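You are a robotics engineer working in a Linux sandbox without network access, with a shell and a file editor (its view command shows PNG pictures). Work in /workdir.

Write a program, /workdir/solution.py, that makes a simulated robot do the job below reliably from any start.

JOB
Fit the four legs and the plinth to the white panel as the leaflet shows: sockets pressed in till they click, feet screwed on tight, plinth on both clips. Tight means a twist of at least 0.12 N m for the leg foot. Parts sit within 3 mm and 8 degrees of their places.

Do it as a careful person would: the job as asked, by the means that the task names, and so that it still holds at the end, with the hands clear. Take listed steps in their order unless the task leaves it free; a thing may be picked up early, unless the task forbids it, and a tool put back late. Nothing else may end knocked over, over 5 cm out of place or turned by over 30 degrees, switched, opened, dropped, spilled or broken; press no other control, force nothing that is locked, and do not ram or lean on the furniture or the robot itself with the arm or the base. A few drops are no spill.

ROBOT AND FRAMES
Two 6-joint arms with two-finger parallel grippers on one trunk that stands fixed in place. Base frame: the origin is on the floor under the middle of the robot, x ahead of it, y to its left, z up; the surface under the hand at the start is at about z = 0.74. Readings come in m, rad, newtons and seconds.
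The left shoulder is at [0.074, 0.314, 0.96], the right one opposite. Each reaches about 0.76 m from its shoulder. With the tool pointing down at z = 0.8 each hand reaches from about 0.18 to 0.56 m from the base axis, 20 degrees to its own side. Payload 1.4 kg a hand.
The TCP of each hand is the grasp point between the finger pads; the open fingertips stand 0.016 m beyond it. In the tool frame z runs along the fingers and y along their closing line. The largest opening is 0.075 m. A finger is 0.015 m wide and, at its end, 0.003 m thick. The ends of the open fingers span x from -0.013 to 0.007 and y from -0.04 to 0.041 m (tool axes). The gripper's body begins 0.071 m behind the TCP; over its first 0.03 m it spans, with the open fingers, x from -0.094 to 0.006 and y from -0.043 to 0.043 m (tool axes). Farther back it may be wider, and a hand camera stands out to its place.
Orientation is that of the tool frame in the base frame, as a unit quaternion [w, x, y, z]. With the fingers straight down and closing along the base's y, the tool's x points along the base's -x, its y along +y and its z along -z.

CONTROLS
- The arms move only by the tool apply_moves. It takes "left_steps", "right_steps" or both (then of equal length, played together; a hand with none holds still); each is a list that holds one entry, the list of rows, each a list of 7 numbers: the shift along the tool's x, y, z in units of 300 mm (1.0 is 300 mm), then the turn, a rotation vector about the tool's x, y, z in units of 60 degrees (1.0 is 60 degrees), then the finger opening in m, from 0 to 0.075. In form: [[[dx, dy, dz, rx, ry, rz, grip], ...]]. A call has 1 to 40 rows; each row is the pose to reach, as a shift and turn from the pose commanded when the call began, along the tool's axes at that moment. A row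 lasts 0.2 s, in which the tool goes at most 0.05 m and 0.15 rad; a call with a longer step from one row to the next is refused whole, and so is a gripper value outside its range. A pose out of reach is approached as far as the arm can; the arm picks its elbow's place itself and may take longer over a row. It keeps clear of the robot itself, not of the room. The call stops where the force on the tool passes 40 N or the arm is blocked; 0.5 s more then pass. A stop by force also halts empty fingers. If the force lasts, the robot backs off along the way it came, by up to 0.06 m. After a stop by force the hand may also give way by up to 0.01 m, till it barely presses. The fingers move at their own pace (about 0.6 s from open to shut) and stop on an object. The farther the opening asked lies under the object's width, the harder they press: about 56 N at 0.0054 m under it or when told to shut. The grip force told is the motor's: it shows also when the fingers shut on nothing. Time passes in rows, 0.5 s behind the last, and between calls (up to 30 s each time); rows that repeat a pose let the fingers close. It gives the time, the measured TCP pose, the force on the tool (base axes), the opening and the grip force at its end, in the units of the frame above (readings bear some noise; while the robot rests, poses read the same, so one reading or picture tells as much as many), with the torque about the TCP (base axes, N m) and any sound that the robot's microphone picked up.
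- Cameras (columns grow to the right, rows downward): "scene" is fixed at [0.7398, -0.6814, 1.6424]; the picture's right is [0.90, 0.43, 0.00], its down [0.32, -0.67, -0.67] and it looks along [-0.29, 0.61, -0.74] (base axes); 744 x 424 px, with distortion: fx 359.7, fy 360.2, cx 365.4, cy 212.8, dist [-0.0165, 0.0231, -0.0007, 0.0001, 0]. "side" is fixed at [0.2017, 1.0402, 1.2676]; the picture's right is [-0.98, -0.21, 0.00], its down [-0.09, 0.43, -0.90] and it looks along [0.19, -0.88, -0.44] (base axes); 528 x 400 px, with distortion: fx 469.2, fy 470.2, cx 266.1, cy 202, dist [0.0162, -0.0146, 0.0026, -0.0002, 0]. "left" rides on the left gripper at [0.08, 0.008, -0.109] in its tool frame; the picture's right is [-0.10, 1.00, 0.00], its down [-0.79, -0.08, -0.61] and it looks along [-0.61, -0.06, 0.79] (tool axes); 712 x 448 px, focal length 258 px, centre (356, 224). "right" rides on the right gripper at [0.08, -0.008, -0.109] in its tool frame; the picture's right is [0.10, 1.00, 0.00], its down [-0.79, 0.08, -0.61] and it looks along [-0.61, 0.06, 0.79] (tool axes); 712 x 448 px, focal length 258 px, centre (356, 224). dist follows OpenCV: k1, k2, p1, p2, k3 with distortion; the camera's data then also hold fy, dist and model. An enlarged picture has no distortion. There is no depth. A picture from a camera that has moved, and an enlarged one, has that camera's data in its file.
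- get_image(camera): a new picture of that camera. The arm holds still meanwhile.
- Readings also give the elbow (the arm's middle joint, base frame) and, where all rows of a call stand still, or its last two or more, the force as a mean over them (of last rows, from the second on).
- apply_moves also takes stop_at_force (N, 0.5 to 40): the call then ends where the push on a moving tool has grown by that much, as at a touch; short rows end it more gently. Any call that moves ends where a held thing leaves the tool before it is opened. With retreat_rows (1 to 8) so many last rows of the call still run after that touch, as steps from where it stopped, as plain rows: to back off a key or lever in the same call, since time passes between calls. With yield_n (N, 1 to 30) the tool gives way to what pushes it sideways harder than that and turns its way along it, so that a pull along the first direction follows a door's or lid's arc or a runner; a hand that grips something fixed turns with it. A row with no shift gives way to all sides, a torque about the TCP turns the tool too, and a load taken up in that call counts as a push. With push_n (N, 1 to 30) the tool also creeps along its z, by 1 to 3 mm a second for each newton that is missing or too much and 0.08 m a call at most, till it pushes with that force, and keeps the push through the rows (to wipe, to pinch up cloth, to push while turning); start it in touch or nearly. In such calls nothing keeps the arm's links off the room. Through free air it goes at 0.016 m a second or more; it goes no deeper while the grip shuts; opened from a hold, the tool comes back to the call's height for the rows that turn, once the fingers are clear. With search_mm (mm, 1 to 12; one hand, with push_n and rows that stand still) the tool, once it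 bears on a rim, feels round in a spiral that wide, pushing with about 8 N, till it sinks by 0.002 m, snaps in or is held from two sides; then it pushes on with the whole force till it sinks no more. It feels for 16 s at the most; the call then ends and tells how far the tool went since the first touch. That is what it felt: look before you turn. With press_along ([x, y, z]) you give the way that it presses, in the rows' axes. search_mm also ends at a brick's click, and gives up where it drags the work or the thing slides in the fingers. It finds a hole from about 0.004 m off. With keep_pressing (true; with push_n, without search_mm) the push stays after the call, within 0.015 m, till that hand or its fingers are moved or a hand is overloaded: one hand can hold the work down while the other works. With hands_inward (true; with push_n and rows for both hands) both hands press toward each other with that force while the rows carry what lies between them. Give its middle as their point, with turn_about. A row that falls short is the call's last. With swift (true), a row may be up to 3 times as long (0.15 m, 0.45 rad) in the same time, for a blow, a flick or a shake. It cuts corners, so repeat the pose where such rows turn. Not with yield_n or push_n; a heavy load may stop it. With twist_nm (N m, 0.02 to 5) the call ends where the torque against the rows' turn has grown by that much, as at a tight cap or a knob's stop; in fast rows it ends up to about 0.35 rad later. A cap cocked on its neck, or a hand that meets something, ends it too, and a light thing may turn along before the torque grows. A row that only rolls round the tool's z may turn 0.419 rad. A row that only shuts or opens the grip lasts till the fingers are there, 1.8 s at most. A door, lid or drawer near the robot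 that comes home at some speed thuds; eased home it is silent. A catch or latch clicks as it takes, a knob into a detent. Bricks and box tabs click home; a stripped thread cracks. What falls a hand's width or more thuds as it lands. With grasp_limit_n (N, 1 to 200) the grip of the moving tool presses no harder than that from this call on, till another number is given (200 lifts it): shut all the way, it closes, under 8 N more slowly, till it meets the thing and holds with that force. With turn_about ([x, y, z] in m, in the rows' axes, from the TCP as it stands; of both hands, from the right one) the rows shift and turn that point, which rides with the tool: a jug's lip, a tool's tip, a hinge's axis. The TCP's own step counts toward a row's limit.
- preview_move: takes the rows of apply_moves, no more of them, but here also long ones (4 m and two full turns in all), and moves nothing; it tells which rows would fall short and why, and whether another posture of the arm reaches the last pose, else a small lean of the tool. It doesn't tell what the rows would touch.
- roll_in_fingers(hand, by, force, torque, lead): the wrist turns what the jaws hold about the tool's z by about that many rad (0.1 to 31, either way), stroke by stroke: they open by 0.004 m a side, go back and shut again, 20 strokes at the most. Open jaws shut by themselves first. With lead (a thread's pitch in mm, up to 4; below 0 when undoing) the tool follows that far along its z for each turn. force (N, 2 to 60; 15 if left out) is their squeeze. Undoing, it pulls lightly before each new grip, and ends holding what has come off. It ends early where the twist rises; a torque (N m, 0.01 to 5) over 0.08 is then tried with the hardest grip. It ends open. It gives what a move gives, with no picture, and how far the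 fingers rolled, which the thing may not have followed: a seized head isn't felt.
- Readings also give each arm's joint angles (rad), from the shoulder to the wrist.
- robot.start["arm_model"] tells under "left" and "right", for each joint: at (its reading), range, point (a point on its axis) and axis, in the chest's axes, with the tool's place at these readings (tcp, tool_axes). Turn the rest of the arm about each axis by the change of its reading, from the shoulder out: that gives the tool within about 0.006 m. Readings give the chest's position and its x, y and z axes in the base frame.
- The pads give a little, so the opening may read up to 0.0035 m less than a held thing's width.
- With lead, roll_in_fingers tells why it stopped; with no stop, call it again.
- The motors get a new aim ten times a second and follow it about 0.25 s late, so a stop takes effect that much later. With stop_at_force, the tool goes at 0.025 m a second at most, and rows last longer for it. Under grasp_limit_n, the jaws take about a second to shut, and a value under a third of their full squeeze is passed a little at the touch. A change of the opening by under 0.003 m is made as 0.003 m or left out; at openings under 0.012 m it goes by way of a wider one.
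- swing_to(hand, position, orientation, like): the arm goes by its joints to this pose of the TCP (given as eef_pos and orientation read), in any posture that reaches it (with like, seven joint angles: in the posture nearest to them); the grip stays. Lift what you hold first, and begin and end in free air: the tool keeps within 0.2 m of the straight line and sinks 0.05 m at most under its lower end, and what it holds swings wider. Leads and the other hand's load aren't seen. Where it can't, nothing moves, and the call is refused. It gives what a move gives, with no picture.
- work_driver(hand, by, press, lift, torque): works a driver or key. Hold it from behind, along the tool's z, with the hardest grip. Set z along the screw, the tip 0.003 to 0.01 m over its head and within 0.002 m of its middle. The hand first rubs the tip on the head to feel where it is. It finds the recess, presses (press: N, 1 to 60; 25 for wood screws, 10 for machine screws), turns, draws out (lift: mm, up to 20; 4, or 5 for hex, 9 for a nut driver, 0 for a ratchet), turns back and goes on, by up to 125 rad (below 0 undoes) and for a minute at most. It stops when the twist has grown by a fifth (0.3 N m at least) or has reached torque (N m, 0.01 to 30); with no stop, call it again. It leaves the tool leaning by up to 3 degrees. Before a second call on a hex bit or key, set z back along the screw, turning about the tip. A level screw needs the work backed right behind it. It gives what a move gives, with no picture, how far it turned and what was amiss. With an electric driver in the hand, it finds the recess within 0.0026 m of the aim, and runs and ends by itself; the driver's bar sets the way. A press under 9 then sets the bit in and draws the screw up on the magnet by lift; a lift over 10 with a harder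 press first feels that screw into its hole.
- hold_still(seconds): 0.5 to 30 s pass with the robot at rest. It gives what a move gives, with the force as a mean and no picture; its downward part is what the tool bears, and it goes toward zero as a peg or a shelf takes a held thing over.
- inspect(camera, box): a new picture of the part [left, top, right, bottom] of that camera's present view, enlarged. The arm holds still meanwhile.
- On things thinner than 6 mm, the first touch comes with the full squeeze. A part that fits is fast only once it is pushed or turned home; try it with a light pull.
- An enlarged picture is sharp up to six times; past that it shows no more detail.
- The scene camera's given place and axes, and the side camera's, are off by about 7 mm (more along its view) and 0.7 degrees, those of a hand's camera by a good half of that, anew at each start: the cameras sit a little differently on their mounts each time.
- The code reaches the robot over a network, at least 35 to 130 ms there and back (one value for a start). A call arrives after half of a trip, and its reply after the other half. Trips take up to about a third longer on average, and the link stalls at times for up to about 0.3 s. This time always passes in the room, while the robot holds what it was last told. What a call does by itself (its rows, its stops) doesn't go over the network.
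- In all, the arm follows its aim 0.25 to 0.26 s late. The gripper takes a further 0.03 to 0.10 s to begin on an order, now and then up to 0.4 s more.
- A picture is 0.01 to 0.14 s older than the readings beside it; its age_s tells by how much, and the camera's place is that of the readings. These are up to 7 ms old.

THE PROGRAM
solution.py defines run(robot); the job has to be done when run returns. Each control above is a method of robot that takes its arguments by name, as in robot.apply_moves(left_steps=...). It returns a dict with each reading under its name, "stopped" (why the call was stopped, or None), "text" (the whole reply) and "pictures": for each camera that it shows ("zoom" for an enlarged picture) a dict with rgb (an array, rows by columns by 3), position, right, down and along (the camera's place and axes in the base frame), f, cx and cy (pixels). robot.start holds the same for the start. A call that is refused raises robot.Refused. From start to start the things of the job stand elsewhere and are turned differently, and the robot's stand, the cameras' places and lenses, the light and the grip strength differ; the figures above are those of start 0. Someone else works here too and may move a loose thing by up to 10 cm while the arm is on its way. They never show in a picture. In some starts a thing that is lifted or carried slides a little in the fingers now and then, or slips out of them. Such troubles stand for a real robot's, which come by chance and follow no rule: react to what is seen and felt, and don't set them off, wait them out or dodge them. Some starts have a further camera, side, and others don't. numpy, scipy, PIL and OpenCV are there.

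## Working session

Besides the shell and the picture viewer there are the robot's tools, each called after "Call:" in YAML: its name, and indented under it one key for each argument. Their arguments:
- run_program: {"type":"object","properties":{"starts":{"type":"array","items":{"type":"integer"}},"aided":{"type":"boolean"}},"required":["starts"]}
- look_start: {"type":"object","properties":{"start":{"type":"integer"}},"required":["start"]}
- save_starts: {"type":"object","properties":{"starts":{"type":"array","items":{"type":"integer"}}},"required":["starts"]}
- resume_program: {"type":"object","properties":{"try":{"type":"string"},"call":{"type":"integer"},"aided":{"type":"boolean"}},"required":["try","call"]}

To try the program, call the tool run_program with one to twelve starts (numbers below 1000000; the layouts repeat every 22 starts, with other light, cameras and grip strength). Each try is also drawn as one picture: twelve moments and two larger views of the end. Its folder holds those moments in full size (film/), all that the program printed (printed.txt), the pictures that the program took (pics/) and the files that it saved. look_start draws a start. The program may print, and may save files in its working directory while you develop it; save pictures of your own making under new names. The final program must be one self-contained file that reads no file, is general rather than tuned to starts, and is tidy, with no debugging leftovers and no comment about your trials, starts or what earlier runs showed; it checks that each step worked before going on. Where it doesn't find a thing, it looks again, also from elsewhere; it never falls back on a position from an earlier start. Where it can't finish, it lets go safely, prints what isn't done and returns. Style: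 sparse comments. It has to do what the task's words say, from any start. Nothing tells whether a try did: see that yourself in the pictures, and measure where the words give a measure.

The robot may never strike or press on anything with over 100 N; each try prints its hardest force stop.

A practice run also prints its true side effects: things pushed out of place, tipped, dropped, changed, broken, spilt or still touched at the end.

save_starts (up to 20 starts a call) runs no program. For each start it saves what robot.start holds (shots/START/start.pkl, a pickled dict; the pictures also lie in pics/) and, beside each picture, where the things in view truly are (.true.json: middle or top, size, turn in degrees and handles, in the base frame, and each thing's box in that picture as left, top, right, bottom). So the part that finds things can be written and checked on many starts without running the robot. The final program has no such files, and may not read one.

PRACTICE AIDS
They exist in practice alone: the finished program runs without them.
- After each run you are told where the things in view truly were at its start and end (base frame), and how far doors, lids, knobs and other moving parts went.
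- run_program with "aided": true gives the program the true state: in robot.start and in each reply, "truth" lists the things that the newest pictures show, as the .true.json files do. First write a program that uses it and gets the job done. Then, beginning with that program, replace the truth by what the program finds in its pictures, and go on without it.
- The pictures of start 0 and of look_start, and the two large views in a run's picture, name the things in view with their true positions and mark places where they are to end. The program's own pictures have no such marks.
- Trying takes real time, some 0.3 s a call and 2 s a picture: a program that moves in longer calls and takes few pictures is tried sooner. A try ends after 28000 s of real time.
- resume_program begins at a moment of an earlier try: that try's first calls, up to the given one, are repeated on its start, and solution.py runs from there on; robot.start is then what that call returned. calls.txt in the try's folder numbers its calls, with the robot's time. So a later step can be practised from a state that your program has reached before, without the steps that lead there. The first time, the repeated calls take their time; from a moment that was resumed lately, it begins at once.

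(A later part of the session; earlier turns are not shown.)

```bash
cd /workdir && cat dev/p4_arm.py dev/p7_grasp.py
```

```text
# ---------------------------------------------------------------- one arm

FRICTION = np.array([3, 13, 15, 11, 9, 9]) * 1e-3
# Spread of what the readings miss: joint zeros, flex, play, base shift and tilt, camera shift and turn.
READING_ERRORS = np.array([20, 20, 20, 60, 50, 50, 0.01, 2, 3, 10, 20, 0.01, 2, 1, 1, 1, 1.5, 1.5,
                           12, 12, 5, 6, 10, 0.01, 4, 4, 4, 10, 10, 10]) * 1e-3
WIDEST, FULL_GRIP = 0.075, 200


def camera_pose(picture):
    axes = np.array([picture["right"], picture["down"], picture["along"]]).T
    return pose(picture["position"], Rotation.from_matrix(axes).as_matrix())


class Arm:
    """Moves one arm in true room coordinates and takes pictures with its camera."""

    def __init__(self, robot, side):
        self.robot, self.side, self.sign = robot, side, 1 if side == "left" else -1
        self.base = np.array([0.06, 0.3 * self.sign, 0.96])
        self.errors, self.sightings = np.zeros(len(READING_ERRORS)), []
        self.q, self.way, self.aim = None, np.zeros(6), None
        self.lag = {1: FRICTION.copy(), -1: -FRICTION}
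        self.held, self.hold, self.grip, self.limit = None, pose(), WIDEST, FULL_GRIP
        self.span, self.way_out, self.load, self.borne = 0.0, (), 0.0, np.zeros(6)
        self.note(robot.start)
        self.lens = robot.start["pictures"][side]
        camera, tool = camera_pose(self.lens), chain(self.base, self.q)[0]
        self.mount = pose([0.08, 0.008 * self.sign, -0.1095], (inv(tool) @ camera)[:3, :3])
        self.skew = (tool @ self.mount)[:3, 3] - camera[:3, 3]

    def note(self, reply):
        self.reply, self.width = reply, reply[self.side + "_gripper_width"]
        self.force, self.twist = np.array(reply[self.side + "_contact_force"]), reply[self.side + "_torque"][2]
        R = Rotation.from_quat(np.roll(reply[self.side + "_orientation"], -1)).as_matrix()
        self.arrive(pose(reply[self.side + "_eef_pos"], R))

    def arrive(self, T):
        q = joints_for(self.base, T)
        if np.isfinite(q).all():
            if self.q is not None:
                self.way = np.where(abs(q - self.q) > 0.006, np.sign(q - self.q), self.way)
            self.q = q

    # The true hand differs from the readings; a few pictures of the panel tell how.

    def truly(self, q, way=0.0, errors=None):
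        e = self.errors if errors is None else errors
        q = q + e[:6] + e[6:12] * own_weight(self.base, q) + e[12:18] * way
        return pose(self.base + e[18:21], turn(e[21:24])) @ chain(np.zeros(3), q)[0]

    def joints(self, T):
        e = self.errors
        q = joints_for(np.zeros(3), inv(pose(self.base + e[18:21], turn(e[21:24]))) @ T) - e[:6]
        return q - e[6:12] * own_weight(self.base, q)

    def true_mount(self, errors=None):
        e = self.errors if errors is None else errors
        return nudged(self.mount, e[24:27], e[27:30])

    @property
    def play(self):
        return self.errors[12:18]

    @property
    def links(self):
        """The joint angles with the play of the gears added."""
        return self.q + self.play * self.way

    @property
    def T(self):
        return self.truly(self.q, self.way)

    def calibrate(self, panel, movable):
        """Fits the reading errors to the sightings of the panel, and its place too if it is movable."""
        q, way, seen, root = (np.array(v) for v in zip(*self.sightings))

        def placed(x):
            return nudged(panel.T, x[-3:] * [1, 1, 0], Z * x[-1]) if movable else panel.T

        def misses(x):
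            errors = x[:-3] * READING_ERRORS
            found, P = self.truly(q, way, errors) @ self.true_mount(errors) @ seen, placed(x)
            miss = np.c_[found[:, :3, 3] - P[:3, 3], turn_of(found[:, :3, :3] @ P[:3, :3].T)]
            miss = (root @ miss[..., None]).ravel()
            return np.r_[miss / (1 + miss ** 2 / 9) ** 0.25, x]

        x = least_squares(misses, np.r_[self.errors / READING_ERRORS, 0, 0, 0], method="lm").x
        self.errors, panel.T = x[:-3] * READING_ERRORS, placed(x)

    # Pictures.

    def own_bodies(self, T):
        return [Body("hand", T, fingers(self.width, 1.5)), Body("hand", T, HOUSING)]

    def look(self, points=None):
        """A picture from the hand, enlarged round the points if some are given."""
        if points is None:
            picture = self.robot.get_image(camera=self.side)["pictures"][self.side]
        else:
            whole = View(self.lens, self.T @ self.true_mount())
            pixels = whole.project(points)[0]
            low, high = np.clip([pixels.min(0), pixels.max(0)], 0, whole.size)
            half = whole.size * np.clip(((high - low) / whole.size).max(), 1 / 6, 1) / 2
            middle = np.clip((low + high) / 2, half, whole.size - half)
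            frame = [int(round(v)) for v in (*(middle - half), *(middle + half))]
            picture = self.robot.inspect(camera=self.side, box=frame)["pictures"]["zoom"]
        self.arrive(nudged(camera_pose(picture), self.skew) @ inv(self.mount))
        view = View(picture, self.T @ self.true_mount(), self.own_bodies(self.T))
        view.q, view.way, view.width = self.q, self.way, self.width
        return view

    # Motion.

    def call(self, name, **arguments):
        try:
            self.note(getattr(self.robot, name)(**arguments))
        except self.robot.Refused as refusal:
            raise Trouble(f"{name} was refused: {refusal}") from None
        stopped = self.reply["stopped"] or ("fell short" if " short" in self.reply["text"] else "")
        if stopped:
            self.aim = None
        if "left the tool" in stopped:
            self.held, self.load = None, 0.0
            raise Slipped("a part slipped out of the fingers")
        return stopped

    def take_aim(self):
        """Makes the command known again after a stop."""
        T = chain(self.base, self.q)[0]
        try:
            self.call("swing_to", hand=self.side, position=T[:3, 3].tolist(),
                      orientation=np.roll(Rotation.from_matrix(T[:3, :3]).as_quat(), 1).tolist())
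        except Slipped:
            raise
        except Trouble:
            pass
        self.aim, self.borne = joints_for(self.base, T), np.zeros(6)

    def command(self, aims, grip=None, **options):
        """Sends one row for each set of joint angles; tells why the arm stopped early, if it did."""
        if self.aim is None:
            self.take_aim()
        self.grip = self.grip if grip is None else grip
        aims = np.array(aims)
        while len(aims):
            steps = inv(chain(self.base, self.aim)[0]) @ chain(self.base, aims[:40])[0]
            turns = turn_of(steps)
            n = max(1, int(np.cumprod(norm(turns) < 1.5).sum()))
            rows = np.c_[steps[:n, :3, 3] / 0.3, turns[:n] / (60 * DEG), np.full(n, self.grip)]
            stopped = self.call("apply_moves", **{self.side + "_steps": [rows.tolist()]}, **options)
            if stopped:
                return stopped
            self.aim, aims = aims[n - 1], aims[n:]
        return ""

    def paced(self, path, speed):
        """Rows along a path of joint angles that start and end gently."""
        path = np.array(path)
        dense = np.vstack([np.linspace(a, b, 12, endpoint=False) for a, b in zip(path, path[1:])] + [path[-1:]])
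        T = chain(self.base, dense)[0]
        shifts = norm(np.diff(T[:, :3, 3], axis=0))
        turns = norm(turn_of(T[1:, :3, :3] @ T[:-1, :3, :3].transpose(0, 2, 1)))
        length = np.r_[0, np.cumsum(np.maximum(shifts / 0.042, turns / 0.125) / speed + 1e-9)]
        n = int(np.ceil(length[-1] + 0.8)) if length[-1] > 0.5 else 1
        strides = np.r_[0.6, np.ones(n - 2), 0.6] if n > 1 else np.ones(1)
        at = np.cumsum(strides) / strides.sum() * length[-1]
        return np.array([np.interp(at, length, joint) for joint in dense.T]).T

    def follow(self, path, speed=1.0, grip=None, push=None):
        """Leads the joints along a path, with the command far enough ahead to beat their friction.

        With push, the tip pushes with that force on the way, and eases off at the end.
        """
        if self.aim is None:
            self.take_aim()
        start, stuck, way = self.q, self.links, self.way
        aims, lead = [self.aim], self.aim - self.q - self.borne
        for q in self.paced([stuck, *path], speed * 0.9):
            moves = abs(q - stuck) > 0.002
            way, stuck = np.where(moves, np.sign(q - stuck), way), np.where(moves, q, stuck)
            lead = np.where(moves, np.where(way > 0, self.lag[1], self.lag[-1]), lead)
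            aim = stuck - self.play * way + lead
            aims.append(aim + self.strain(q, 0 * Z if push is None else push))
        self.borne = self.strain(stuck, 0 * Z)
        if push is not None:
            aims.append(aim + self.borne)
        stopped = self.command([row for a, b in zip(aims, aims[1:]) for row in self.split(a, b)], grip)
        if stopped:
            raise Trouble(f"the {self.side} arm was stopped: {stopped}")
        if not self.load and not (self.held and self.held.fitted):
            for sign, lag in self.lag.items():
                lag += ((way == sign) & (sign * (self.q - start) > 0.05)) * 0.25 * np.clip(
                    self.aim - self.q - lag, -0.008, 0.008)

    def split(self, a, b):
        step = gap(*chain(self.base, [a, b])[0])
        return np.linspace(a, b, int(max(norm(step[:3]) / 0.047, norm(step[3:]) / 0.135)) + 2)[1:]

    def line(self, T, start=None):
        """Joint angles along the straight way to T."""
        start = self.T if start is None else start
        n = int(norm(gap(start, T) * np.repeat([1, 0.2], 3)) / 0.02) + 1
        return self.joints(np.array([between(start, T, (i + 1) / n) for i in range(n)]))

    def glide(self, T, speed=0.5, push=None):
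        path = self.line(T)
        if slack(path).min() < -0.06:
            raise Trouble("a pose is out of reach")
        self.follow(path, speed, push=push)

    def work_fingers(self, grip, limit=FULL_GRIP):
        if self.aim is None:
            self.take_aim()
        options, self.limit = {} if limit == self.limit else {"grasp_limit_n": limit}, limit
        self.command([self.aim] * 2, grip, **options)

    # Fine work with the end of the held part.

    @property
    def tip(self):
        return (self.T @ self.hold)[:3, 3]

    def rates(self, q=None):
        """How the tip shifts with each joint."""
        T, places, axes = chain(self.base, self.q if q is None else q)
        return np.cross(axes, (T @ self.hold)[:3, 3] - places).T

    def strain(self, q, force):
        """How far the command must lead each joint to carry the load and push with the force."""
        return self.rates(q).T @ (force + self.load * Z) / STIFFNESS

    def weigh(self):
        """Corrects the load by how far the joints hang behind their command."""
        rate = self.rates()[2] / STIFFNESS
        behind = self.aim - self.q - self.borne - np.where(self.way > 0, self.lag[1], self.lag[-1])
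        self.load = np.clip(self.load + rate @ behind / (rate @ rate), 2, 10)
        log("weigh %.2f" % self.load, (behind * 1e3).round(1), self.way, (rate * 1e3).round(1))

    def trim(self, target):
        """Turns the wrist, whose steps are the finest, till the shoulder alone would lower the tip onto the target."""
        last = np.zeros(6)
        for _ in range(7):
            J = self.rates()
            onto_level = (np.eye(3) - np.outer(J[:, 1], Z) / J[2, 1])[:2]
            miss = onto_level @ (target - self.tip)
            log("trim", miss * 1e3, (self.tip - target)[2] * 1e3)
            if norm(miss) < 0.5 * MM:
                break
            step, aim = np.zeros(6), self.aim.copy()
            step[3:5] = np.linalg.solve(onto_level @ J[:, 3:5], miss)
            for k in np.flatnonzero(abs(step) > 0.0012):
                fresh = self.q[k] + self.borne[k] + step[k] + 0.5 * self.lag[np.sign(step[k])][k]
                aim[k] = aim[k] + step[k] if step[k] * last[k] > 0 else fresh
            self.command(np.linspace(self.aim, aim, 3)[1:])
            last = step

    def lower(self, level):
        """Brings the tip to the level by the shoulder alone."""
        self.follow([self.links + np.eye(6)[1] * (level - self.tip[2]) / self.rates()[2, 1]], 0.2)

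    def bear(self, T, force, rows=3):
        """Commands the held part to T, and so much farther that its tip pushes with the force."""
        if self.aim is None:
            self.take_aim()
        self.borne = self.strain(self.q, 0 * Z)
        aim = self.joints(T @ inv(self.hold)) - self.play * self.way + self.strain(self.q, force)
        step = aim - self.borne - self.q
        aim += (abs(step) > 0.002) * np.where(step > 0, self.lag[1], self.lag[-1]) * [1, 1, 1, 0.5, 0.5, 0.5]
        rows = np.linspace(self.aim, aim, rows + 1)
        if slack(aim) < -0.15 or self.command([row for a, b in zip(rows, rows[1:]) for row in self.split(a, b)]):
            raise Trouble("the arm can't press there")

    def ease(self):
        self.bear(self.T @ self.hold, 0 * Z)

    def heard(self, sound):
        return any(line.startswith("heard") and sound in line for line in self.reply["text"].splitlines())


# ---------------------------------------------------------------- choosing grasps

# Width between the fingers, height of the pinch on the part, and how far beyond the TCP the pinch lies (mm).
GRIPS = {"socket": (43, 30, 5), "tube": (34, 100, 0), "foot": (51, 38, 3), "clip": (42, 13, 9), "plinth": (16, 131, 4)}
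FLAT = ("panel", "block", "high block", "robot")
AJAR = 0.018
# The last stations on the way to a grasp: back along the fingers, and up.
APPROACH, FROM_THE_SIDE = ((0.03, 0), (0.03, 0.05)), ((0.025, 0), (0.05, 0))


@functools.cache
def grasps(kind):
    """Tool poses in the part's frame, and widths. The poses in one row hold the part alike."""
    width, height, beyond = GRIPS[kind]

    def row(tilt, headings, x=0.0, width=width, y=0.0):
        return np.array([pose(np.array([x, y, height]) * MM, pointing(heading * DEG, tilt * DEG))
                         @ pose(np.array([2, 0, -beyond]) * MM) for heading in headings]), width * MM

    if kind == "clip":
        rows = [row(tilt, [heading], *((6.75, 55.5) if abs(heading) == 90 else ()))
                for tilt in (-25, 0, 20, 35, 42, 50) for heading in range(-180, 180, 15)]
        rows += [row(tilt, [heading], 6.75, 55.5) for tilt in (-42, -50) for heading in (-90, 90)]
        rows += [row(-46, [heading]) for heading in (-180, -150, -135, -45, -30, 0, 30, 45, 135, 150)]
        rows += [(pose(CLIP_TOP * MM * Z, turn(X * np.pi)) @ tools, width) for tools, width in rows]
    elif kind == "plinth":
        rows = [row(tilt, [90 * sign], 8, y=-back * sign) for sign in (1, -1)
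                for tilt, back in ((0, 0), (20, 0), (33, 0), (40, 14), (45, 20), (52, 30), (60, 34))]
    else:
        rows = [row(tilt, range(0, 360, 10)) for tilt in [*range(-180, 180, 10), 15, 25, 35, 45, 55]]
    points = np.vstack([solid.skin(4 * MM) for solid in SHAPES[kind]])
    rows = [(tools, width) for tools, width in rows
            if Body("hand", tools[0], fingers(width + 2 * MM) + HOUSING + CAMERA_ARM).distance(points).min() > 0]
    return tuple(np.array(v) for v in zip(*rows))


def round_grasps(places, beyond):
    """Tool poses round a part's axis, 10 degrees apart: one row for each tilt and height."""
    return np.array([[pose(height * MM * Z, pointing(heading * DEG, tilt * DEG)) @ pose(np.array([2, 0, -beyond]) * MM)
                      for heading in range(0, 360, 10)] for tilt, height in places])


TUBE_HOLDS = round_grasps(itertools.product((-70, -62, -54, -46, 70), (60, 72, 84)), 7)
FOOT_TURNS = round_grasps([(tilt, 38) for tilt in (0, 8, 16, 24, 32, 40, 48, 56, 64, 72)], 4)


def backed(T, back, up=0.0):
    """Tool poses drawn back along the fingers and raised."""
    T = T.copy()
    T[..., :3, 3] += up * Z - back * T[..., :3, 2]
    return T


def ratings(arm, tools, widths, bodies, rises=(), reserve=0.0, approach=APPROACH):
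    """How well the arm can come to each tool pose with open fingers, and rise from it; -inf where it can't."""
    q = arm.joints(np.array([backed(tools, *way) for way in [(0, 0), *approach, *((0, up) for up in rises)]]))
    spare = slack(q).min(0)
    rating = np.full(spare.shape, -np.inf)
    able = (spare > 0.03) & (tools[..., 2, 2] < -0.3) & (q[..., 2].min(0) > LOW[2] + reserve)
    if able.any():
        q = q[:, able]
        cloud = arm_cloud(arm, q.reshape(-1, 6), np.tile(np.broadcast_to(widths, len(tools))[able.nonzero()[0]] + AJAR, len(q)))
        flat, loose = (clearance(*cloud, [body for body in bodies if (body.kind in FLAT) == low], enough, low)
                       .reshape(len(q), -1).min(0) for low, enough in ((True, 0.005), (False, 0.013)))
        ease = np.minimum(spare[able] / 0.25, 1) - np.arccos(-tools[able][:, 2, 2]) - abs(q[0, :, 4:]) @ [0.6, 0.15]
        rating[able] = np.where((flat > MM) & (loose > 2 * MM), 150 * loose + 100 * flat + ease, -np.inf)
    return rating
```

Call:
run_program:
  starts: [2,5,8,11]

```text
start 2: the program ran to its end; ended at 2094 s after 1263 calls; force stops 0; side effects: none; picture: runs/045_start2/film.png
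truly, at the start (base frame, m): leg tube middle [0.3, 0.429, 0.803], turned -15.0 degrees; leg tube middle [0.439, 0.523, 0.803], turned 159.0 degrees; leg tube middle [0.582, 0.303, 0.803], turned 83.0 degrees; leg tube middle [0.588, 0.471, 0.803], turned 169.0 degrees; plinth clip middle [0.506, 0.33, 0.748], turned 109.0 degrees; plinth clip middle [0.528, 0.224, 0.748], turned -166.0 degrees; plinth board middle [0.455, -0.43, 0.82], turned -172.0 degrees; leg socket middle [0.236, 0.325, 0.76], turned -127.0 degrees; leg socket middle [0.246, 0.232, 0.76], turned -71.0 degrees; leg socket middle [0.486, 0.416, 0.76], turned 25.0 degrees; leg socket middle [0.406, 0.225, 0.767], turned -90.0 degrees; leg foot middle [0.359, -0.254, 0.768], turned -84.0 degrees; leg foot middle [0.644, -0.254, 0.762], turned 115.0 degrees; leg foot middle [0.264, -0.205, 0.762], turned 110.0 degrees; leg foot middle [0.455, -0.332, 0.768], turned -84.0 degrees; end unit floor middle [0.41, 0.0, 0.749], turned -90.0 degrees
truly, at the end (base frame, m): leg tube middle [0.314, -0.101, 0.825], turned 177.0 degrees; leg tube middle [0.474, 0.1, 0.825], turned 8.0 degrees; leg tube middle [0.474, -0.101, 0.825], turned -61.0 degrees; leg tube middle [0.314, 0.099, 0.825], turned 19.0 degrees; plinth clip middle [0.48, -0.1, 0.796], turned -89.0 degrees; plinth clip middle [0.48, 0.1, 0.796], turned -90.0 degrees; plinth board middle [0.512, 0.001, 0.831], turned -90.0 degrees; leg socket middle [0.314, 0.099, 0.768], turned -94.0 degrees; leg socket middle [0.474, -0.101, 0.767], turned -111.0 degrees; leg socket middle [0.314, -0.101, 0.767], turned -56.0 degrees; leg socket middle [0.474, 0.1, 0.768], turned -111.0 degrees; leg foot middle [0.474, -0.101, 0.886], turned 172.0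 degrees; leg foot middle [0.314, 0.099, 0.886], turned 75.0 degrees; leg foot middle [0.474, 0.1, 0.886], turned 62.0 degrees; leg foot middle [0.314, -0.101, 0.886], turned -142.0 degrees; plinth rest middle [0.456, -0.433, 0.757], turned -82.0 degrees
tighten (far left leg): the foot is not where it was
tighten (far left leg): the foot is not where it was
tighten (near right leg): the tube is not where it was
All steps are done.

start 5: the program ran to its end; ended at 2258 s after 1292 calls; force stops 0; side effects: none; picture: runs/045_start5/film.png
truly, at the start (base frame, m): leg tube middle [0.466, 0.488, 0.803], turned 155.0 degrees; leg tube middle [0.381, 0.408, 0.803], turned 88.0 degrees; leg tube middle [0.603, 0.474, 0.803], turned -64.0 degrees; leg tube middle [0.693, 0.376, 0.803], turned 137.0 degrees; plinth clip middle [0.63, 0.273, 0.748], turned 175.0 degrees; plinth clip middle [0.589, 0.198, 0.748], turned -83.0 degrees; plinth board middle [0.569, -0.392, 0.82], turned 177.0 degrees; leg socket middle [0.309, 0.26, 0.76], turned -55.0 degrees; leg socket middle [0.362, 0.535, 0.76], turned 48.0 degrees; leg socket middle [0.501, 0.316, 0.767], turned -98.0 degrees; leg socket middle [0.489, 0.229, 0.767], turned -98.0 degrees; leg foot middle [0.318, -0.242, 0.762], turned 106.0 degrees; leg foot middle [0.337, -0.335, 0.762], turned 110.0 degrees; leg foot middle [0.673, -0.22, 0.762], turned -31.0 degrees; leg foot middle [0.519, -0.309, 0.768], turned -89.0 degrees; end unit floor middle [0.46, 0.0, 0.749], turned -90.0 degrees
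truly, at the end (base frame, m): leg tube middle [0.51, 0.107, 0.825], turned 21.0 degrees; leg tube middle [0.473, -0.089, 0.825], turned -89.0 degrees; leg tube middle [0.315, -0.059, 0.825], turned 143.0 degrees; leg tube middle [0.353, 0.137, 0.825], turned 8.0 degrees; plinth clip middle [0.517, 0.106, 0.796], turned -100.0 degrees; plinth clip middle [0.48, -0.09, 0.796], turned -101.0 degrees; plinth board middle [0.569, -0.392, 0.82], turned 177.0 degrees; leg socket middle [0.473, -0.089, 0.767], turned -106.0 degrees; leg socket middle [0.316, -0.059, 0.768], turned -45.0 degrees; leg socket middle [0.353, 0.137, 0.768], turned -141.0 degrees; leg socket middle [0.51, 0.108, 0.767], turned -121.0 degrees; leg foot middle [0.473, -0.089, 0.886], turned -33.0 degrees; leg foot middle [0.352, 0.137, 0.886], turned -22.0 degrees; leg foot middle [0.51, 0.107, 0.886], turned -69.0 degrees; leg foot middle [0.315, -0.059, 0.886], turned -96.0 degrees; end unit floor middle [0.428, 0.022, 0.749], turned -101.0 degrees
fit tube (near left leg): the place for the tube is not to be seen
fit foot (far right leg): the fingers missed the foot
fit foot (far right leg): the fingers missed the foot
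tighten (near left leg): the foot is not where it was
fit plinth: the left arm finds no free way
fit plinth: the left arm finds no free way
fit plinth: the left arm finds no free way
fit plinth: the left arm finds no free way
fit plinth: the left arm finds no free way
fit plinth: the left arm finds no free way
fit plinth: the left arm finds no free way
clearing the hands: the left arm finds no free way
clearing the hands: the left arm finds no free way
Not done: fit plinth

start 8: the program ran to its end; ended at 2625 s after 1564 calls; force stops 1, the hardest at 40 N; side effects: none; picture: runs/045_start8/film.png
truly, at the start (base frame, m): leg tube middle [0.435, 0.36, 0.803], turned -158.0 degrees; leg tube middle [0.411, 0.453, 0.803], turned -90.0 degrees; leg tube middle [0.629, 0.066, 0.803], turned 5.0 degrees; leg tube middle [0.628, 0.243, 0.803], turned 64.0 degrees; plinth clip middle [0.629, 0.412, 0.748], turned -169.0 degrees; plinth clip middle [0.545, 0.188, 0.748], turned 114.0 degrees; plinth board middle [0.502, -0.448, 0.82], turned -179.0 degrees; leg socket middle [0.335, 0.315, 0.761], turned -131.0 degrees; leg socket middle [0.301, 0.207, 0.761], turned 61.0 degrees; leg socket middle [0.531, 0.469, 0.76], turned -64.0 degrees; leg socket middle [0.556, 0.273, 0.76], turned 4.0 degrees; leg foot middle [0.421, -0.275, 0.768], turned -89.0 degrees; leg foot middle [0.333, -0.263, 0.762], turned 135.0 degrees; leg foot middle [0.57, -0.312, 0.758], turned 88.0 degrees; leg foot middle [0.666, -0.222, 0.762], turned -4.0 degrees; end unit floor middle [0.46, -0.05, 0.749], turned -90.0 degrees
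truly, at the end (base frame, m): leg tube middle [0.484, -0.14, 0.825], turned 28.0 degrees; leg tube middle [0.513, 0.057, 0.825], turned 129.0 degrees; leg tube middle [0.355, 0.082, 0.825], turned -107.0 degrees; leg tube middle [0.325, -0.116, 0.825], turned -79.0 degrees; plinth clip middle [0.519, 0.056, 0.796], turned -100.0 degrees; plinth clip middle [0.491, -0.142, 0.796], turned -98.0 degrees; plinth board middle [0.537, -0.049, 0.83], turned -98.0 degrees; leg socket middle [0.514, 0.057, 0.767], turned 104.0 degrees; leg socket middle [0.484, -0.14, 0.767], turned -78.0 degrees; leg socket middle [0.356, 0.082, 0.768], turned -94.0 degrees; leg socket middle [0.325, -0.116, 0.767], turned -64.0 degrees; leg foot middle [0.325, -0.116, 0.886], turned -164.0 degrees; leg foot middle [0.484, -0.14, 0.886], turned 22.0 degrees; leg foot middle [0.355, 0.082, 0.886], turned 74.0 degrees; leg foot middle [0.513, 0.057, 0.886], turned -51.0 degrees; plinth rest middle [0.502, -0.451, 0.757], turned -89.0 degrees
fit tube (far right leg): the place for the tube is not to be seen
fit tube (near left leg): the place for the tube is not to be seen
fit foot (near left leg): the foot is not where it was
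tighten (far left leg): the foot is not where it was
tighten (near right leg): the foot is not where it was
tighten (near left leg): the foot is not where it was
All steps are done.

start 11: the program ran to its end; ended at 733 s after 479 calls; force stops 0; side effects: lg socket2 is still touched; picture: runs/045_start11/film.png
truly, at the start (base frame, m): leg tube middle [0.321, 0.497, 0.803], turned 113.0 degrees; leg tube middle [0.426, 0.529, 0.803], turned 22.0 degrees; leg tube middle [0.496, 0.455, 0.803], turned -108.0 degrees; leg tube middle [0.5, 0.543, 0.803], turned 109.0 degrees; plinth clip middle [0.627, 0.538, 0.748], turned -78.0 degrees; plinth clip middle [0.602, 0.323, 0.748], turned -90.0 degrees; plinth board middle [0.496, -0.395, 0.82], turned -177.0 degrees; leg socket middle [0.309, 0.419, 0.76], turned -173.0 degrees; leg socket middle [0.31, 0.283, 0.761], turned -74.0 degrees; leg socket middle [0.628, 0.404, 0.76], turned 170.0 degrees; leg socket middle [0.518, 0.275, 0.76], turned -70.0 degrees; leg foot middle [0.682, -0.125, 0.762], turned 4.0 degrees; leg foot middle [0.337, -0.166, 0.762], turned 55.0 degrees; leg foot middle [0.52, -0.167, 0.768], turned -90.0 degrees; leg foot middle [0.335, -0.301, 0.762], turned -166.0 degrees; plinth rest middle [0.497, -0.399, 0.757], turned -87.0 degrees
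truly, at the end (base frame, m): leg tube middle [0.321, 0.497, 0.803], turned 113.0 degrees; leg tube middle [0.426, 0.529, 0.803], turned 22.0 degrees; leg tube middle [0.496, 0.455, 0.803], turned -108.0 degrees; leg tube middle [0.5, 0.543, 0.803], turned 109.0 degrees; plinth clip middle [0.627, 0.538, 0.748], turned -78.0 degrees; plinth clip middle [0.602, 0.323, 0.748], turned -90.0 degrees; plinth board middle [0.496, -0.395, 0.82], turned -177.0 degrees; leg socket middle [0.309, 0.419, 0.76], turned -173.0 degrees; leg socket middle [0.31, 0.283, 0.761], turned -74.0 degrees; leg socket middle [0.244, 0.462, 1.064], turned -178.0 degrees; leg socket middle [0.518, 0.275, 0.76], turned -70.0 degrees; leg foot middle [0.682, -0.125, 0.762], turned 4.0 degrees; leg foot middle [0.337, -0.166, 0.762], turned 55.0 degrees; leg foot middle [0.52, -0.167, 0.768], turned -90.0 degrees; leg foot middle [0.335, -0.301, 0.762], turned -166.0 degrees; socket block middle [0.409, 0.325, 0.749], turned -90.0 degrees
fit socket (far right leg): the arm can't press there
fit socket (far right leg): the arm can't press there
fit socket (far right leg): the arm can't press there
fit socket (far right leg): the arm can't press there
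fit socket (far right leg): the arm can't press there
fit socket (far right leg): the arm can't press there
fit socket (far right leg): the fingers missed the socket
Not done: fit socket (far right leg), fit socket (far left leg), fit socket (near right leg), fit socket (near left leg), fit tube (far right leg), fit tube (far left leg), fit tube (near right leg), fit tube (near left leg), fit clip (far right leg), fit clip (far left leg), fit foot (far right leg), fit foot (far left leg), fit foot (near right leg), fit foot (near left leg), tighten (far right leg), tighten (far left leg), tighten (near right leg), tighten (near left leg), fit plinth
```

```bash
cd /workdir; tail -3 /tmp/mon.txt; sort -k2 -n /tmp/mon.txt | tail -1; wc -l /tmp/mon.txt; for s in 2 5 8 11; do echo "--- $s"; grep -E '^#####|^!!!!!' runs/045_start$s/log.txt | cut -c1-110 | tr '\n' ';' | sed 's/##### //g'; echo; done
```

```text
--- 2
fit_socket (65, -100) t53 t97;fit_socket (65, 100) t53 t158;fit_socket (-95, -100) t196 t162;fit_socket (-95, 100) t237 t162;fit_tube (65, -100) t280 t162;fit_tube (65, 100) t315 t162;fit_tube (-95, -100) t349 t162;fit_tube (-95, 100) t381 t162;fit_clip (65, -100) t419 t162;fit_clip (65, 100) t490 t496;fit_foot (65, -100) t539 t502;fit_foot (65, 100) t545 t769;fit_foot (-95, -100) t994 t773;fit_foot (-95, 100) t999 t1182;tighten (65, -100) t1410 t1222;tighten (65, 100) t1468 t1477;!!!!! the foot is not where it was;tighten (65, 100) t1537 t1565;!!!!! the foot is not where it was;tighten (65, 100) t1640 t1666;tighten (-95, -100) t1732 t1724;!!!!! the tube is not where it was;tighten (-95, -100) t1773 t1801;tighten (-95, 100) t1872 t1863;fit_plinth None t1924 t1916;
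--- 5
fit_socket (65, -100) t52 t96;fit_socket (65, 100) t52 t163;fit_socket (-95, -100) t202 t167;fit_socket (-95, 100) t247 t167;fit_tube (65, -100) t283 t167;fit_tube (65, 100) t320 t167;fit_tube (-95, -100) t357 t167;fit_tube (-95, 100) t397 t167;!!!!! the place for the tube is not to be seen;fit_tube (-95, 100) t456 t484;fit_clip (65, -100) t535 t484;fit_clip (65, 100) t639 t646;fit_foot (65, -100) t713 t654;!!!!! the fingers missed the foot;fit_foot (65, -100) t761 t787;!!!!! the fingers missed the foot;fit_foot (65, -100) t849 t878;fit_foot (65, 100) t849 t1151;fit_foot (-95, -100) t1409 t1180;fit_foot (-95, 100) t1414 t1632;tighten (65, -100) t1866 t1676;tighten (65, 100) t1928 t1937;tighten (-95, -100) t1995 t1986;tighten (-95, 100) t2052 t2042;!!!!! the foot is not where it was;tighten (-95, 100) t2116 t2144;fit_plinth None t2217 t2208;!!!!! the left arm finds no free way;!!!!! the left arm finds no free way;!!!!! the left arm finds no free way;!!!!! the left arm finds no free way;!!!!! the left arm finds no free way;!!!!! the left arm finds no free way;!!!!! the left arm finds no free way;
--- 8
fit_socket (65, -100) t51 t94;fit_socket (65, 100) t51 t158;fit_socket (-95, -100) t199 t162;fit_socket (-95, 100) t238 t162;fit_tube (65, -100) t284 t162;!!!!! the place for the tube is not to be seen;fit_tube (65, -100) t411 t437;fit_tube (65, 100) t411 t480;fit_tube (-95, -100) t512 t484;fit_tube (-95, 100) t548 t484;!!!!! the place for the tube is not to be seen;fit_tube (-95, 100) t652 t680;fit_clip (65, -100) t732 t680;fit_clip (65, 100) t774 t825;fit_foot (65, -100) t871 t832;fit_foot (65, 100) t877 t1107;fit_foot (-95, -100) t1340 t1148;fit_foot (-95, 100) t1345 t1562;!!!!! the foot is not where it was;fit_foot (-95, 100) t1624 t1653;tighten (65, -100) t1892 t1707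;tighten (65, 100) t1959 t1970;!!!!! the foot is not where it was;tighten (65, 100) t2030 t2056;tighten (-95, -100) t2126 t2118;!!!!! the foot is not where it was;tighten (-95, -100) t2188 t2216;tighten (-95, 100) t2281 t2290;!!!!! the foot is not where it was;tighten (-95, 100) t2349 t2377;fit_plinth None t2439 t2446;
--- 11
fit_socket (65, -100) t51 t92;!!!!! the arm can't press there;fit_socket (65, -100) t178 t205;!!!!! the arm can't press there;fit_socket (65, -100) t275 t301;!!!!! the arm can't press there;fit_socket (65, -100) t373 t401;!!!!! the arm can't press there;fit_socket (65, -100) t474 t501;!!!!! the arm can't press there;fit_socket (65, -100) t571 t597;!!!!! the arm can't press there;fit_socket (65, -100) t666 t694;!!!!! the fingers missed the socket;tail: cannot open '/tmp/mon.txt' for reading: No such file or directory
sort: cannot read: /tmp/mon.txt: No such file or directory
wc: /tmp/mon.txt: No such file or directory
```

View /workdir/runs/045_start2/film.png

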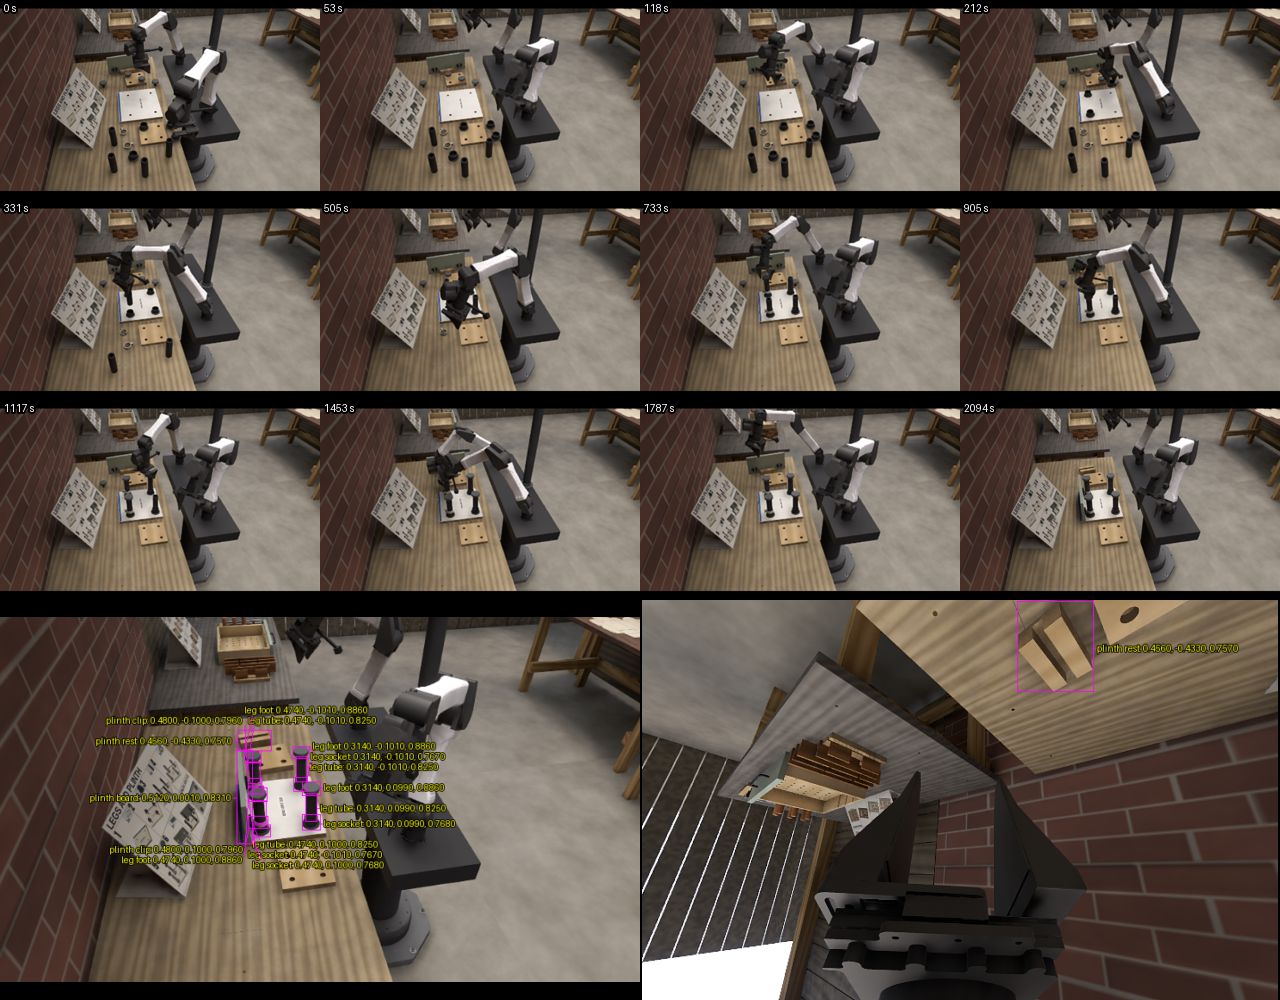

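```bash
cd /workdir && ls runs/045_start11 | grep -v -E '^v[0-9]|^state' ; sed -n '/#####/,$p' runs/045_start11/log.txt | head -60 | cut -c1-220
```

```text
calls.txt
film
film.png
log.txt
pics
printed.txt
solution.py
##### fit_socket (65, -100) t51 t92
plan socket value 3.49 left [0.6251 0.3958 0.7561] lean 1 tilt 30 None
relook socket 0.76 172 [ -1.1  -0.6   4.4   8.  -11.6  -0.2]
grasp miss [ 0.9 -0.9  2.4  4.  -7.7 -3.9] width 0.0416 0.043000000000000003
hold 0.75 210 [  3.   -0.5   0.8   3.    8.7 -12.2]
hold 0.74 206 [ 3.1 -0.5  0.7  6.3  9.4 -7.6]
hold 0.58 164 [-0.  -0.   0.2 -0.2  4.   1.2]
hold 0.59 165 [-0.  -0.   0.2 -0.5  4.8  0.8]
seat panel 0.99 200 [ 1.6 -1.7  0.1 -2.3 -0.5 -1. ]
seat panel 1.00 175 [ 2.   2.1  0.2 -2.5  0.1  4.2]
trim [ 1.7491 -1.7877] 0.04978222406160082
trim [ 1.6561 -1.87  ] 0.2572981685412534
trim [ 1.6772 -1.5919] 0.09139647950473506
trim [ 1.6067 -1.5245] 0.18700103437518933
trim [ 1.5871 -1.3652] -0.010836615163545282
trim [ 1.388  -1.4608] -0.009558592740877003
trim [ 1.3572 -1.3681] 0.19229868045711473
  poke [ 0.1  0.6 -0.9]
  drag [ 1.1  3.4 -5.1] [ 6.4 -4.4  5. ]
  press 4 [-0.8 -0.   3.4] [-6.6  5.4  4.5]
  press 9 [-1.9  0.3  1.3] [-7.2  5.7 10.2]
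  press 14 [-3.1  1.3 -1.7] [ 4.1 -1.7 15.9]
  #103 t138 apply_moves  heard: snap | stops so far: 1 | stopped in row 3 (left hand): the arm was blocked; the commanded pose is now the measured one
!!!!! the arm can't press there
  #104 t139 swing_to {'hand': 'left'} stops so far: 1
  #105 t140 apply_moves  stops so far: 1
  #106 t142 apply_moves  stops so far: 1
  #107 t143 apply_moves  stops so far: 1
  #108 t144 apply_moves  stops so far: 1
  #109 t145 apply_moves  stops so far: 1
  #110 t150 apply_moves  stops so far: 1
  #111 t151 apply_moves  stops so far: 1
  #112 t154 apply_moves  stops so far: 1
  #113 t156 apply_moves  stops so far: 1
  #115 t159 apply_moves  stops so far: 1
  #117 t160 apply_moves  stops so far: 1
  #119 t162 apply_moves  stops so far: 1
  #121 t164 apply_moves  stops so far: 1
  #123 t167 apply_moves  stops so far: 1
  #125 t169 apply_moves  stops so far: 1
  #127 t172 apply_moves  stops so far: 1
  #129 t174 apply_moves  stops so far: 1
  #131 t176 apply_moves  stops so far: 1
  #133 t178 apply_moves  stops so far: 1
  #134 t182 apply_moves  stops so far: 1
  #136 t185 apply_moves  stops so far: 1
  #138 t188 apply_moves  stops so far: 1
  #140 t190 apply_moves  stops so far: 1
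  #142 t192 apply_moves  stops so far: 1
  #144 t194 apply_moves  stops so far: 1
  #146 t196 apply_moves  stops so far: 1
  #148 t199 apply_moves  stops so far: 1
  #150 t201 apply_moves  stops so far: 1
  #152 t203 apply_moves  stops so far: 1
  #154 t205 apply_moves  stops so far: 1
panel 0.73 1041 [-3.6 -0.6 -0.7  0.5 -0.5 -4.3]
seated tube (65, -100) 0 0.10
seated socket (65, 100) 0 0.00
seated socket (-95, -100) 0 0.00
seated socket (-95, 100) 0 0.00
```

```bash
cd /workdir && cat dev/p5_room.py; cat dev/p1_math.py | sed -n 60,172p; cat dev/ld.py
```

```text
# ---------------------------------------------------------------- keeping clear

FIXTURES = [Body("robot", pose(), [box((-100, 159), (-424, 424), (700, 909))]),
            *(Body("robot", pose(), [Round(880, 1030, 62, BLACK, at=(60, y))]) for y in (300, -300)),
            Body("leaflet", pose(), [Block([(x, y, z) for y in (-900, 900) for x, z in
                                            ((745, 740), (860, 990), (950, 1500), (1100, 740))], WHITE)])]
UNSEEN = Body("unseen", pose(), [box((200, 800), (-750, 750), (740, 900))])
PALM = [(x * MM, y * MM, -68 * MM) for x in range(-77, 0, 17) for y in range(-30, 31, 20)]
HAND_POINTS = np.vstack([solid.skin(16 * MM) for solid in HOUSING + CAMERA_ARM] + [PALM])
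FINGER_POINTS = np.vstack([solid.skin(9 * MM) for solid in fingers(0.002)[::2]])


def arm_cloud(arm, q, width):
    """Points and their radii that cover the hand and the links behind it, for joint angles q (n, 6)."""
    T = arm.truly(q)
    _, places, axes = chain(arm.base + arm.errors[18:21], q + arm.errors[:6])
    hand = np.vstack([FINGER_POINTS, HAND_POINTS]) @ T[:, :3, :3].transpose(0, 2, 1) + T[:, None, :3, 3]
    hand[:, :len(FINGER_POINTS)] += np.sign(FINGER_POINTS[:, 1:2]) * (T[:, :3, 1] * np.c_[width / 2 - MM])[:, None]
    motor = places[:, 4] + 0.045 * axes[:, 4]
    links = [places[:, 4], motor, (motor + places[:, 3]) / 2]
    links += [places[:, 3] + t * (places[:, 2] - places[:, 3]) for t in (0, 0.15, 0.3, 0.5, 0.75, 1)]
    radii = np.r_[np.zeros(hand.shape[1]), np.full(len(links), 0.042)]
    return np.concatenate([hand, np.stack(links, 1)], 1), radii


def clearance(points, radii, bodies, enough=0.04, table=True):
    """For each set of points (n, m, 3), the least distance to the table and the bodies."""
    radii, flat = np.broadcast_to(radii, points.shape[:2]).ravel(), points.reshape(-1, 3)
    columns, least = flat.T.copy(), np.minimum(flat[:, 2] - TABLE * table - radii, enough)
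    for body in bodies:
        corners = apply(body.T, body.points)
        low, high = corners.min(0) - enough, corners.max(0) + enough
        near = np.flatnonzero((columns[1] + radii > low[1]) & (columns[1] - radii < high[1]))
        for k in (2, 0):
            near = near[(columns[k, near] + radii[near] > low[k]) & (columns[k, near] - radii[near] < high[k])]
        if len(near):
            least[near] = np.minimum(least[near], body.distance(flat[near]) - radii[near])
    return least.reshape(points.shape[:2]).min(1)


def carried(arm, q, part, hold):
    T = arm.truly(q) @ hold
    return part.points @ T[:, :3, :3].transpose(0, 2, 1) + T[:, None, :3, 3]


def as_obstacle(arm, q, width):
    points, radii = arm_cloud(arm, q[None], width)
    links = [Body("link", pose(p)) for p in points[0][radii > 0]]
    return links + [Body("hand", arm.truly(q), fingers(width) + HOUSING + CAMERA_ARM)]


def route(arm, goal, bodies, start=None):
    """A way to the joint angles that keeps clear of the bodies, rising from the shoulder where need be."""
    start = arm.q if start is None else start

    def room(q):
        free = clearance(*arm_cloud(arm, q, arm.width), bodies)
        if arm.held:
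            free = np.minimum(free, clearance(carried(arm, q, arm.held, arm.hold), 0.0, bodies))
        return free

    def raised(q, by):
        return np.maximum(q - by * np.array([0, 1, -0.25 * (by > 0.5), 0, 0, 0]), np.minimum(LOW, q))

    ends = np.array([start, goal])
    tight, spots = room(ends), arm.truly(ends)[:, :3, 3]
    best = -np.inf, None
    for up, down in sorted(itertools.product((0, 0.12, 0.25, 0.45, 0.7), repeat=2), key=sum):
        path = [start, raised(start, up), raised(goal, down), goal]
        q = np.vstack([np.linspace(a, b, int(abs(b - a).max() / 0.05) + 2) for a, b in zip(path, path[1:])])
        away = norm(arm.truly(q)[:, None, :3, 3] - spots)
        wanted = np.minimum(0.03, (np.minimum(tight, 0.03) - 0.003 + 0.15 * away).min(1))
        spare = (room(q) - wanted).min()
        if spare > best[0]:
            best = spare, path[1:]
        if spare >= 0:
            break
    if best[0] < -0.015:
        raise Trouble(f"the {arm.side} arm finds no free way")
    return best[1]


def viewpoint(arm, target, heading, tilt, distance, aside=0.0):
    """Joint angles from which the camera sees the target, clear of the fingers."""
    R = pointing(heading, tilt)
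    ray = arm.mount[:3, :3] @ unit(np.array([aside, -0.42, 1]))
    return arm.joints(pose(target - R @ (arm.mount[:3, 3] + ray * distance), R))


def bearing(arm, point):
    return np.arctan2(point[1] - arm.base[1], point[0] - arm.base[0])


def lookout(arm, target, aside, tilt, distance, bodies):
    """The viewpoint nearest to the one asked for that the arm can take with room to spare."""
    for more, farther in sorted(itertools.product(range(0, 50, 5), (0, 0.03, 0.06, 0.1, -0.04)),
                                key=lambda change: change[0] + 400 * abs(change[1])):
        q = viewpoint(arm, target, bearing(arm, target) + aside * DEG, (tilt + more) * DEG, distance + farther)
        if slack(q) > 0.06 and clearance(*arm_cloud(arm, q[None], arm.width), bodies)[0] > 0.025:
            return q
    return None
    return pose(-T[:3, :3].T @ T[:3, 3], T[:3, :3].T)


def apply(T, points):
    return np.asarray(points, float) @ T[:3, :3].T + T[:3, 3]


def nudged(T, shift=(0, 0, 0), w=(0, 0, 0)):
    """T shifted and turned about its own origin, along the world's axes."""
    return pose(T[:3, 3] + shift, turn(w) @ T[:3, :3])


def gap(A, B):
    """The shift and turn that take A to B."""
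    return np.r_[B[:3, 3] - A[:3, 3], turn_of(B[:3, :3] @ A[:3, :3].T)]


def between(A, B, t):
    d = gap(A, B) * t
    return nudged(A, d[:3], d[3:])


def onto(a, b):
    """The shortest turn that takes direction a to b."""
    c = np.cross(a, b)
    return (unit(c) if norm(c) > 1e-9 else X) * np.arctan2(norm(c), a @ b)


def lean(T):
    return np.arccos(np.clip(T[2, 2], -1, 1))


def wrap(angle):
    return (angle + np.pi) % (2 * np.pi) - np.pi


def ring(n):
    t = np.arange(n) * 2 * np.pi / n
    return np.c_[np.cos(t), np.sin(t), np.zeros(n)]


# ---------------------------------------------------------------- arm kinematics

DOWN = np.diag([-1.0, 1.0, -1.0])
LINKS = np.array([[0, 0, 0], [0.02, 0, 0], [0, 0, 0.264], [0.245, 0, 0.06], [0, 0, -0.074], [0, 0, 0]])
AXES = [2, 1, 1, 1, 0, 2]
TCP = np.array([0.044, 0, 0.1663])
LOW = np.array([-2.0, -1.1, -1.17, -2.9, -1.4, -1.95])
HIGH = np.array([2.0, 1.9, 1.36, -0.15, 1.4, 1.95])
STIFFNESS = np.array([80.0, 80, 80, 10, 10, 10])


def pointing(heading, tilt=0.0):
    """Tool axes with the fingers down, then tilted up toward the heading."""
    return turn(Z * heading) @ turn(-Y * tilt) @ DOWN


def chain(base, q):
    """Tool poses, joint places and joint axes for joint angles q (..., 6)."""
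    q = np.asarray(q, float)
    R = np.broadcast_to(np.eye(3), q.shape[:-1] + (3, 3)).copy()
    p = base
    places, axes = [], []
    for i, k in enumerate(AXES):
        p = p + R @ LINKS[i]
        places.append(p)
        axes.append(R[..., k].copy())
        c, s = np.cos(q[..., i, None]), np.sin(q[..., i, None])
        a, b = R[..., (k + 1) % 3].copy(), R[..., (k + 2) % 3].copy()
        R[..., (k + 1) % 3], R[..., (k + 2) % 3] = c * a + s * b, c * b - s * a
    T = np.zeros(q.shape[:-1] + (4, 4))
    T[..., :3, :3] = R @ DOWN
    T[..., :3, 3] = p + T[..., :3, :3] @ TCP
    T[..., 3, 3] = 1
    return T, np.stack(places, -2), np.stack(axes, -2)


def joints_for(base, T):
    """Joint angles for tool poses T (..., 4, 4); NaN out of reach."""
    R = T[..., :3, :3]
    w = T[..., :3, 3] - R @ TCP - base
    yaw = np.arctan2(w[..., 1], w[..., 0])
    c, s = np.cos(yaw)[..., None], np.sin(yaw)[..., None]
    M = R @ DOWN
    m0, m1 = c * M[..., 0, :] + s * M[..., 1, :], c * M[..., 1, :] - s * M[..., 0, :]
    pitch = np.arctan2(m0[..., 2], M[..., 2, 2])
    r = np.hypot(w[..., 0], w[..., 1]) - LINKS[1, 0] - LINKS[4, 2] * np.sin(pitch)
    h = w[..., 2] - LINKS[4, 2] * np.cos(pitch)
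    upper, fore = norm(LINKS[2:4])
    cos = (r * r + h * h - upper ** 2 - fore ** 2) / (2 * upper * fore)
    bend = np.arccos(np.where(abs(cos) <= 1, cos, np.nan))
    shoulder = np.arctan2(r, h) - np.arctan2(fore * np.sin(bend), upper + fore * cos)
    elbow = bend - np.arctan2(LINKS[3, 0], LINKS[3, 2])
    return np.stack([yaw, shoulder, elbow, pitch - shoulder - elbow,
                     np.arcsin(np.clip(-m1[..., 2], -1, 1)), np.arctan2(m1[..., 0], m1[..., 1])], -1)


def slack(q):
    """How far the joints stay from their ends; below zero where q can't be had."""
    return np.nan_to_num(np.minimum(q - LOW, HIGH - q), nan=-9.0).min(-1)


def own_weight(base, q):
    """Rough torque of the arm's own weight on each joint."""
    T, places, axes = chain(base, q)
    middles = [(places[..., i, :] + places[..., i + 1, :]) / 2 for i in (1, 2, 3, 4)]
    middles.append(places[..., 5, :] + 0.07 * T[..., :3, 2])
    torque = np.zeros(np.shape(q))
    for i, (weight, middle) in enumerate(zip((14.4, 9.6, 4.6, 3.9, 5.9), middles), 2):
        arm = middle[..., None, :] - places[..., :i, :]
        torque[..., :i] += weight * (arm[..., 0] * axes[..., :i, 1] - arm[..., 1] * axes[..., :i, 0])
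    return torque

exec(open('/workdir/dev/tools.py').read())
def log(*a): print(*a)
def show(*a,**k): pass
class U(pickle.Unpickler):
    def persistent_load(s,i): return None if i[0]=='robot' else globals()[i[1]]
def state(run,n): return U(open(f'/workdir/runs/{run}/state_{n}.pkl','rb')).load()
def seen(path):
    v,b,o,extra=U(open('/workdir/runs/'+path,'rb')).load()
    v.rgb=cv2.imdecode(v.rgb,1);return v,[Body(*x) for x in b],[Body(*x) for x in o],extra
```

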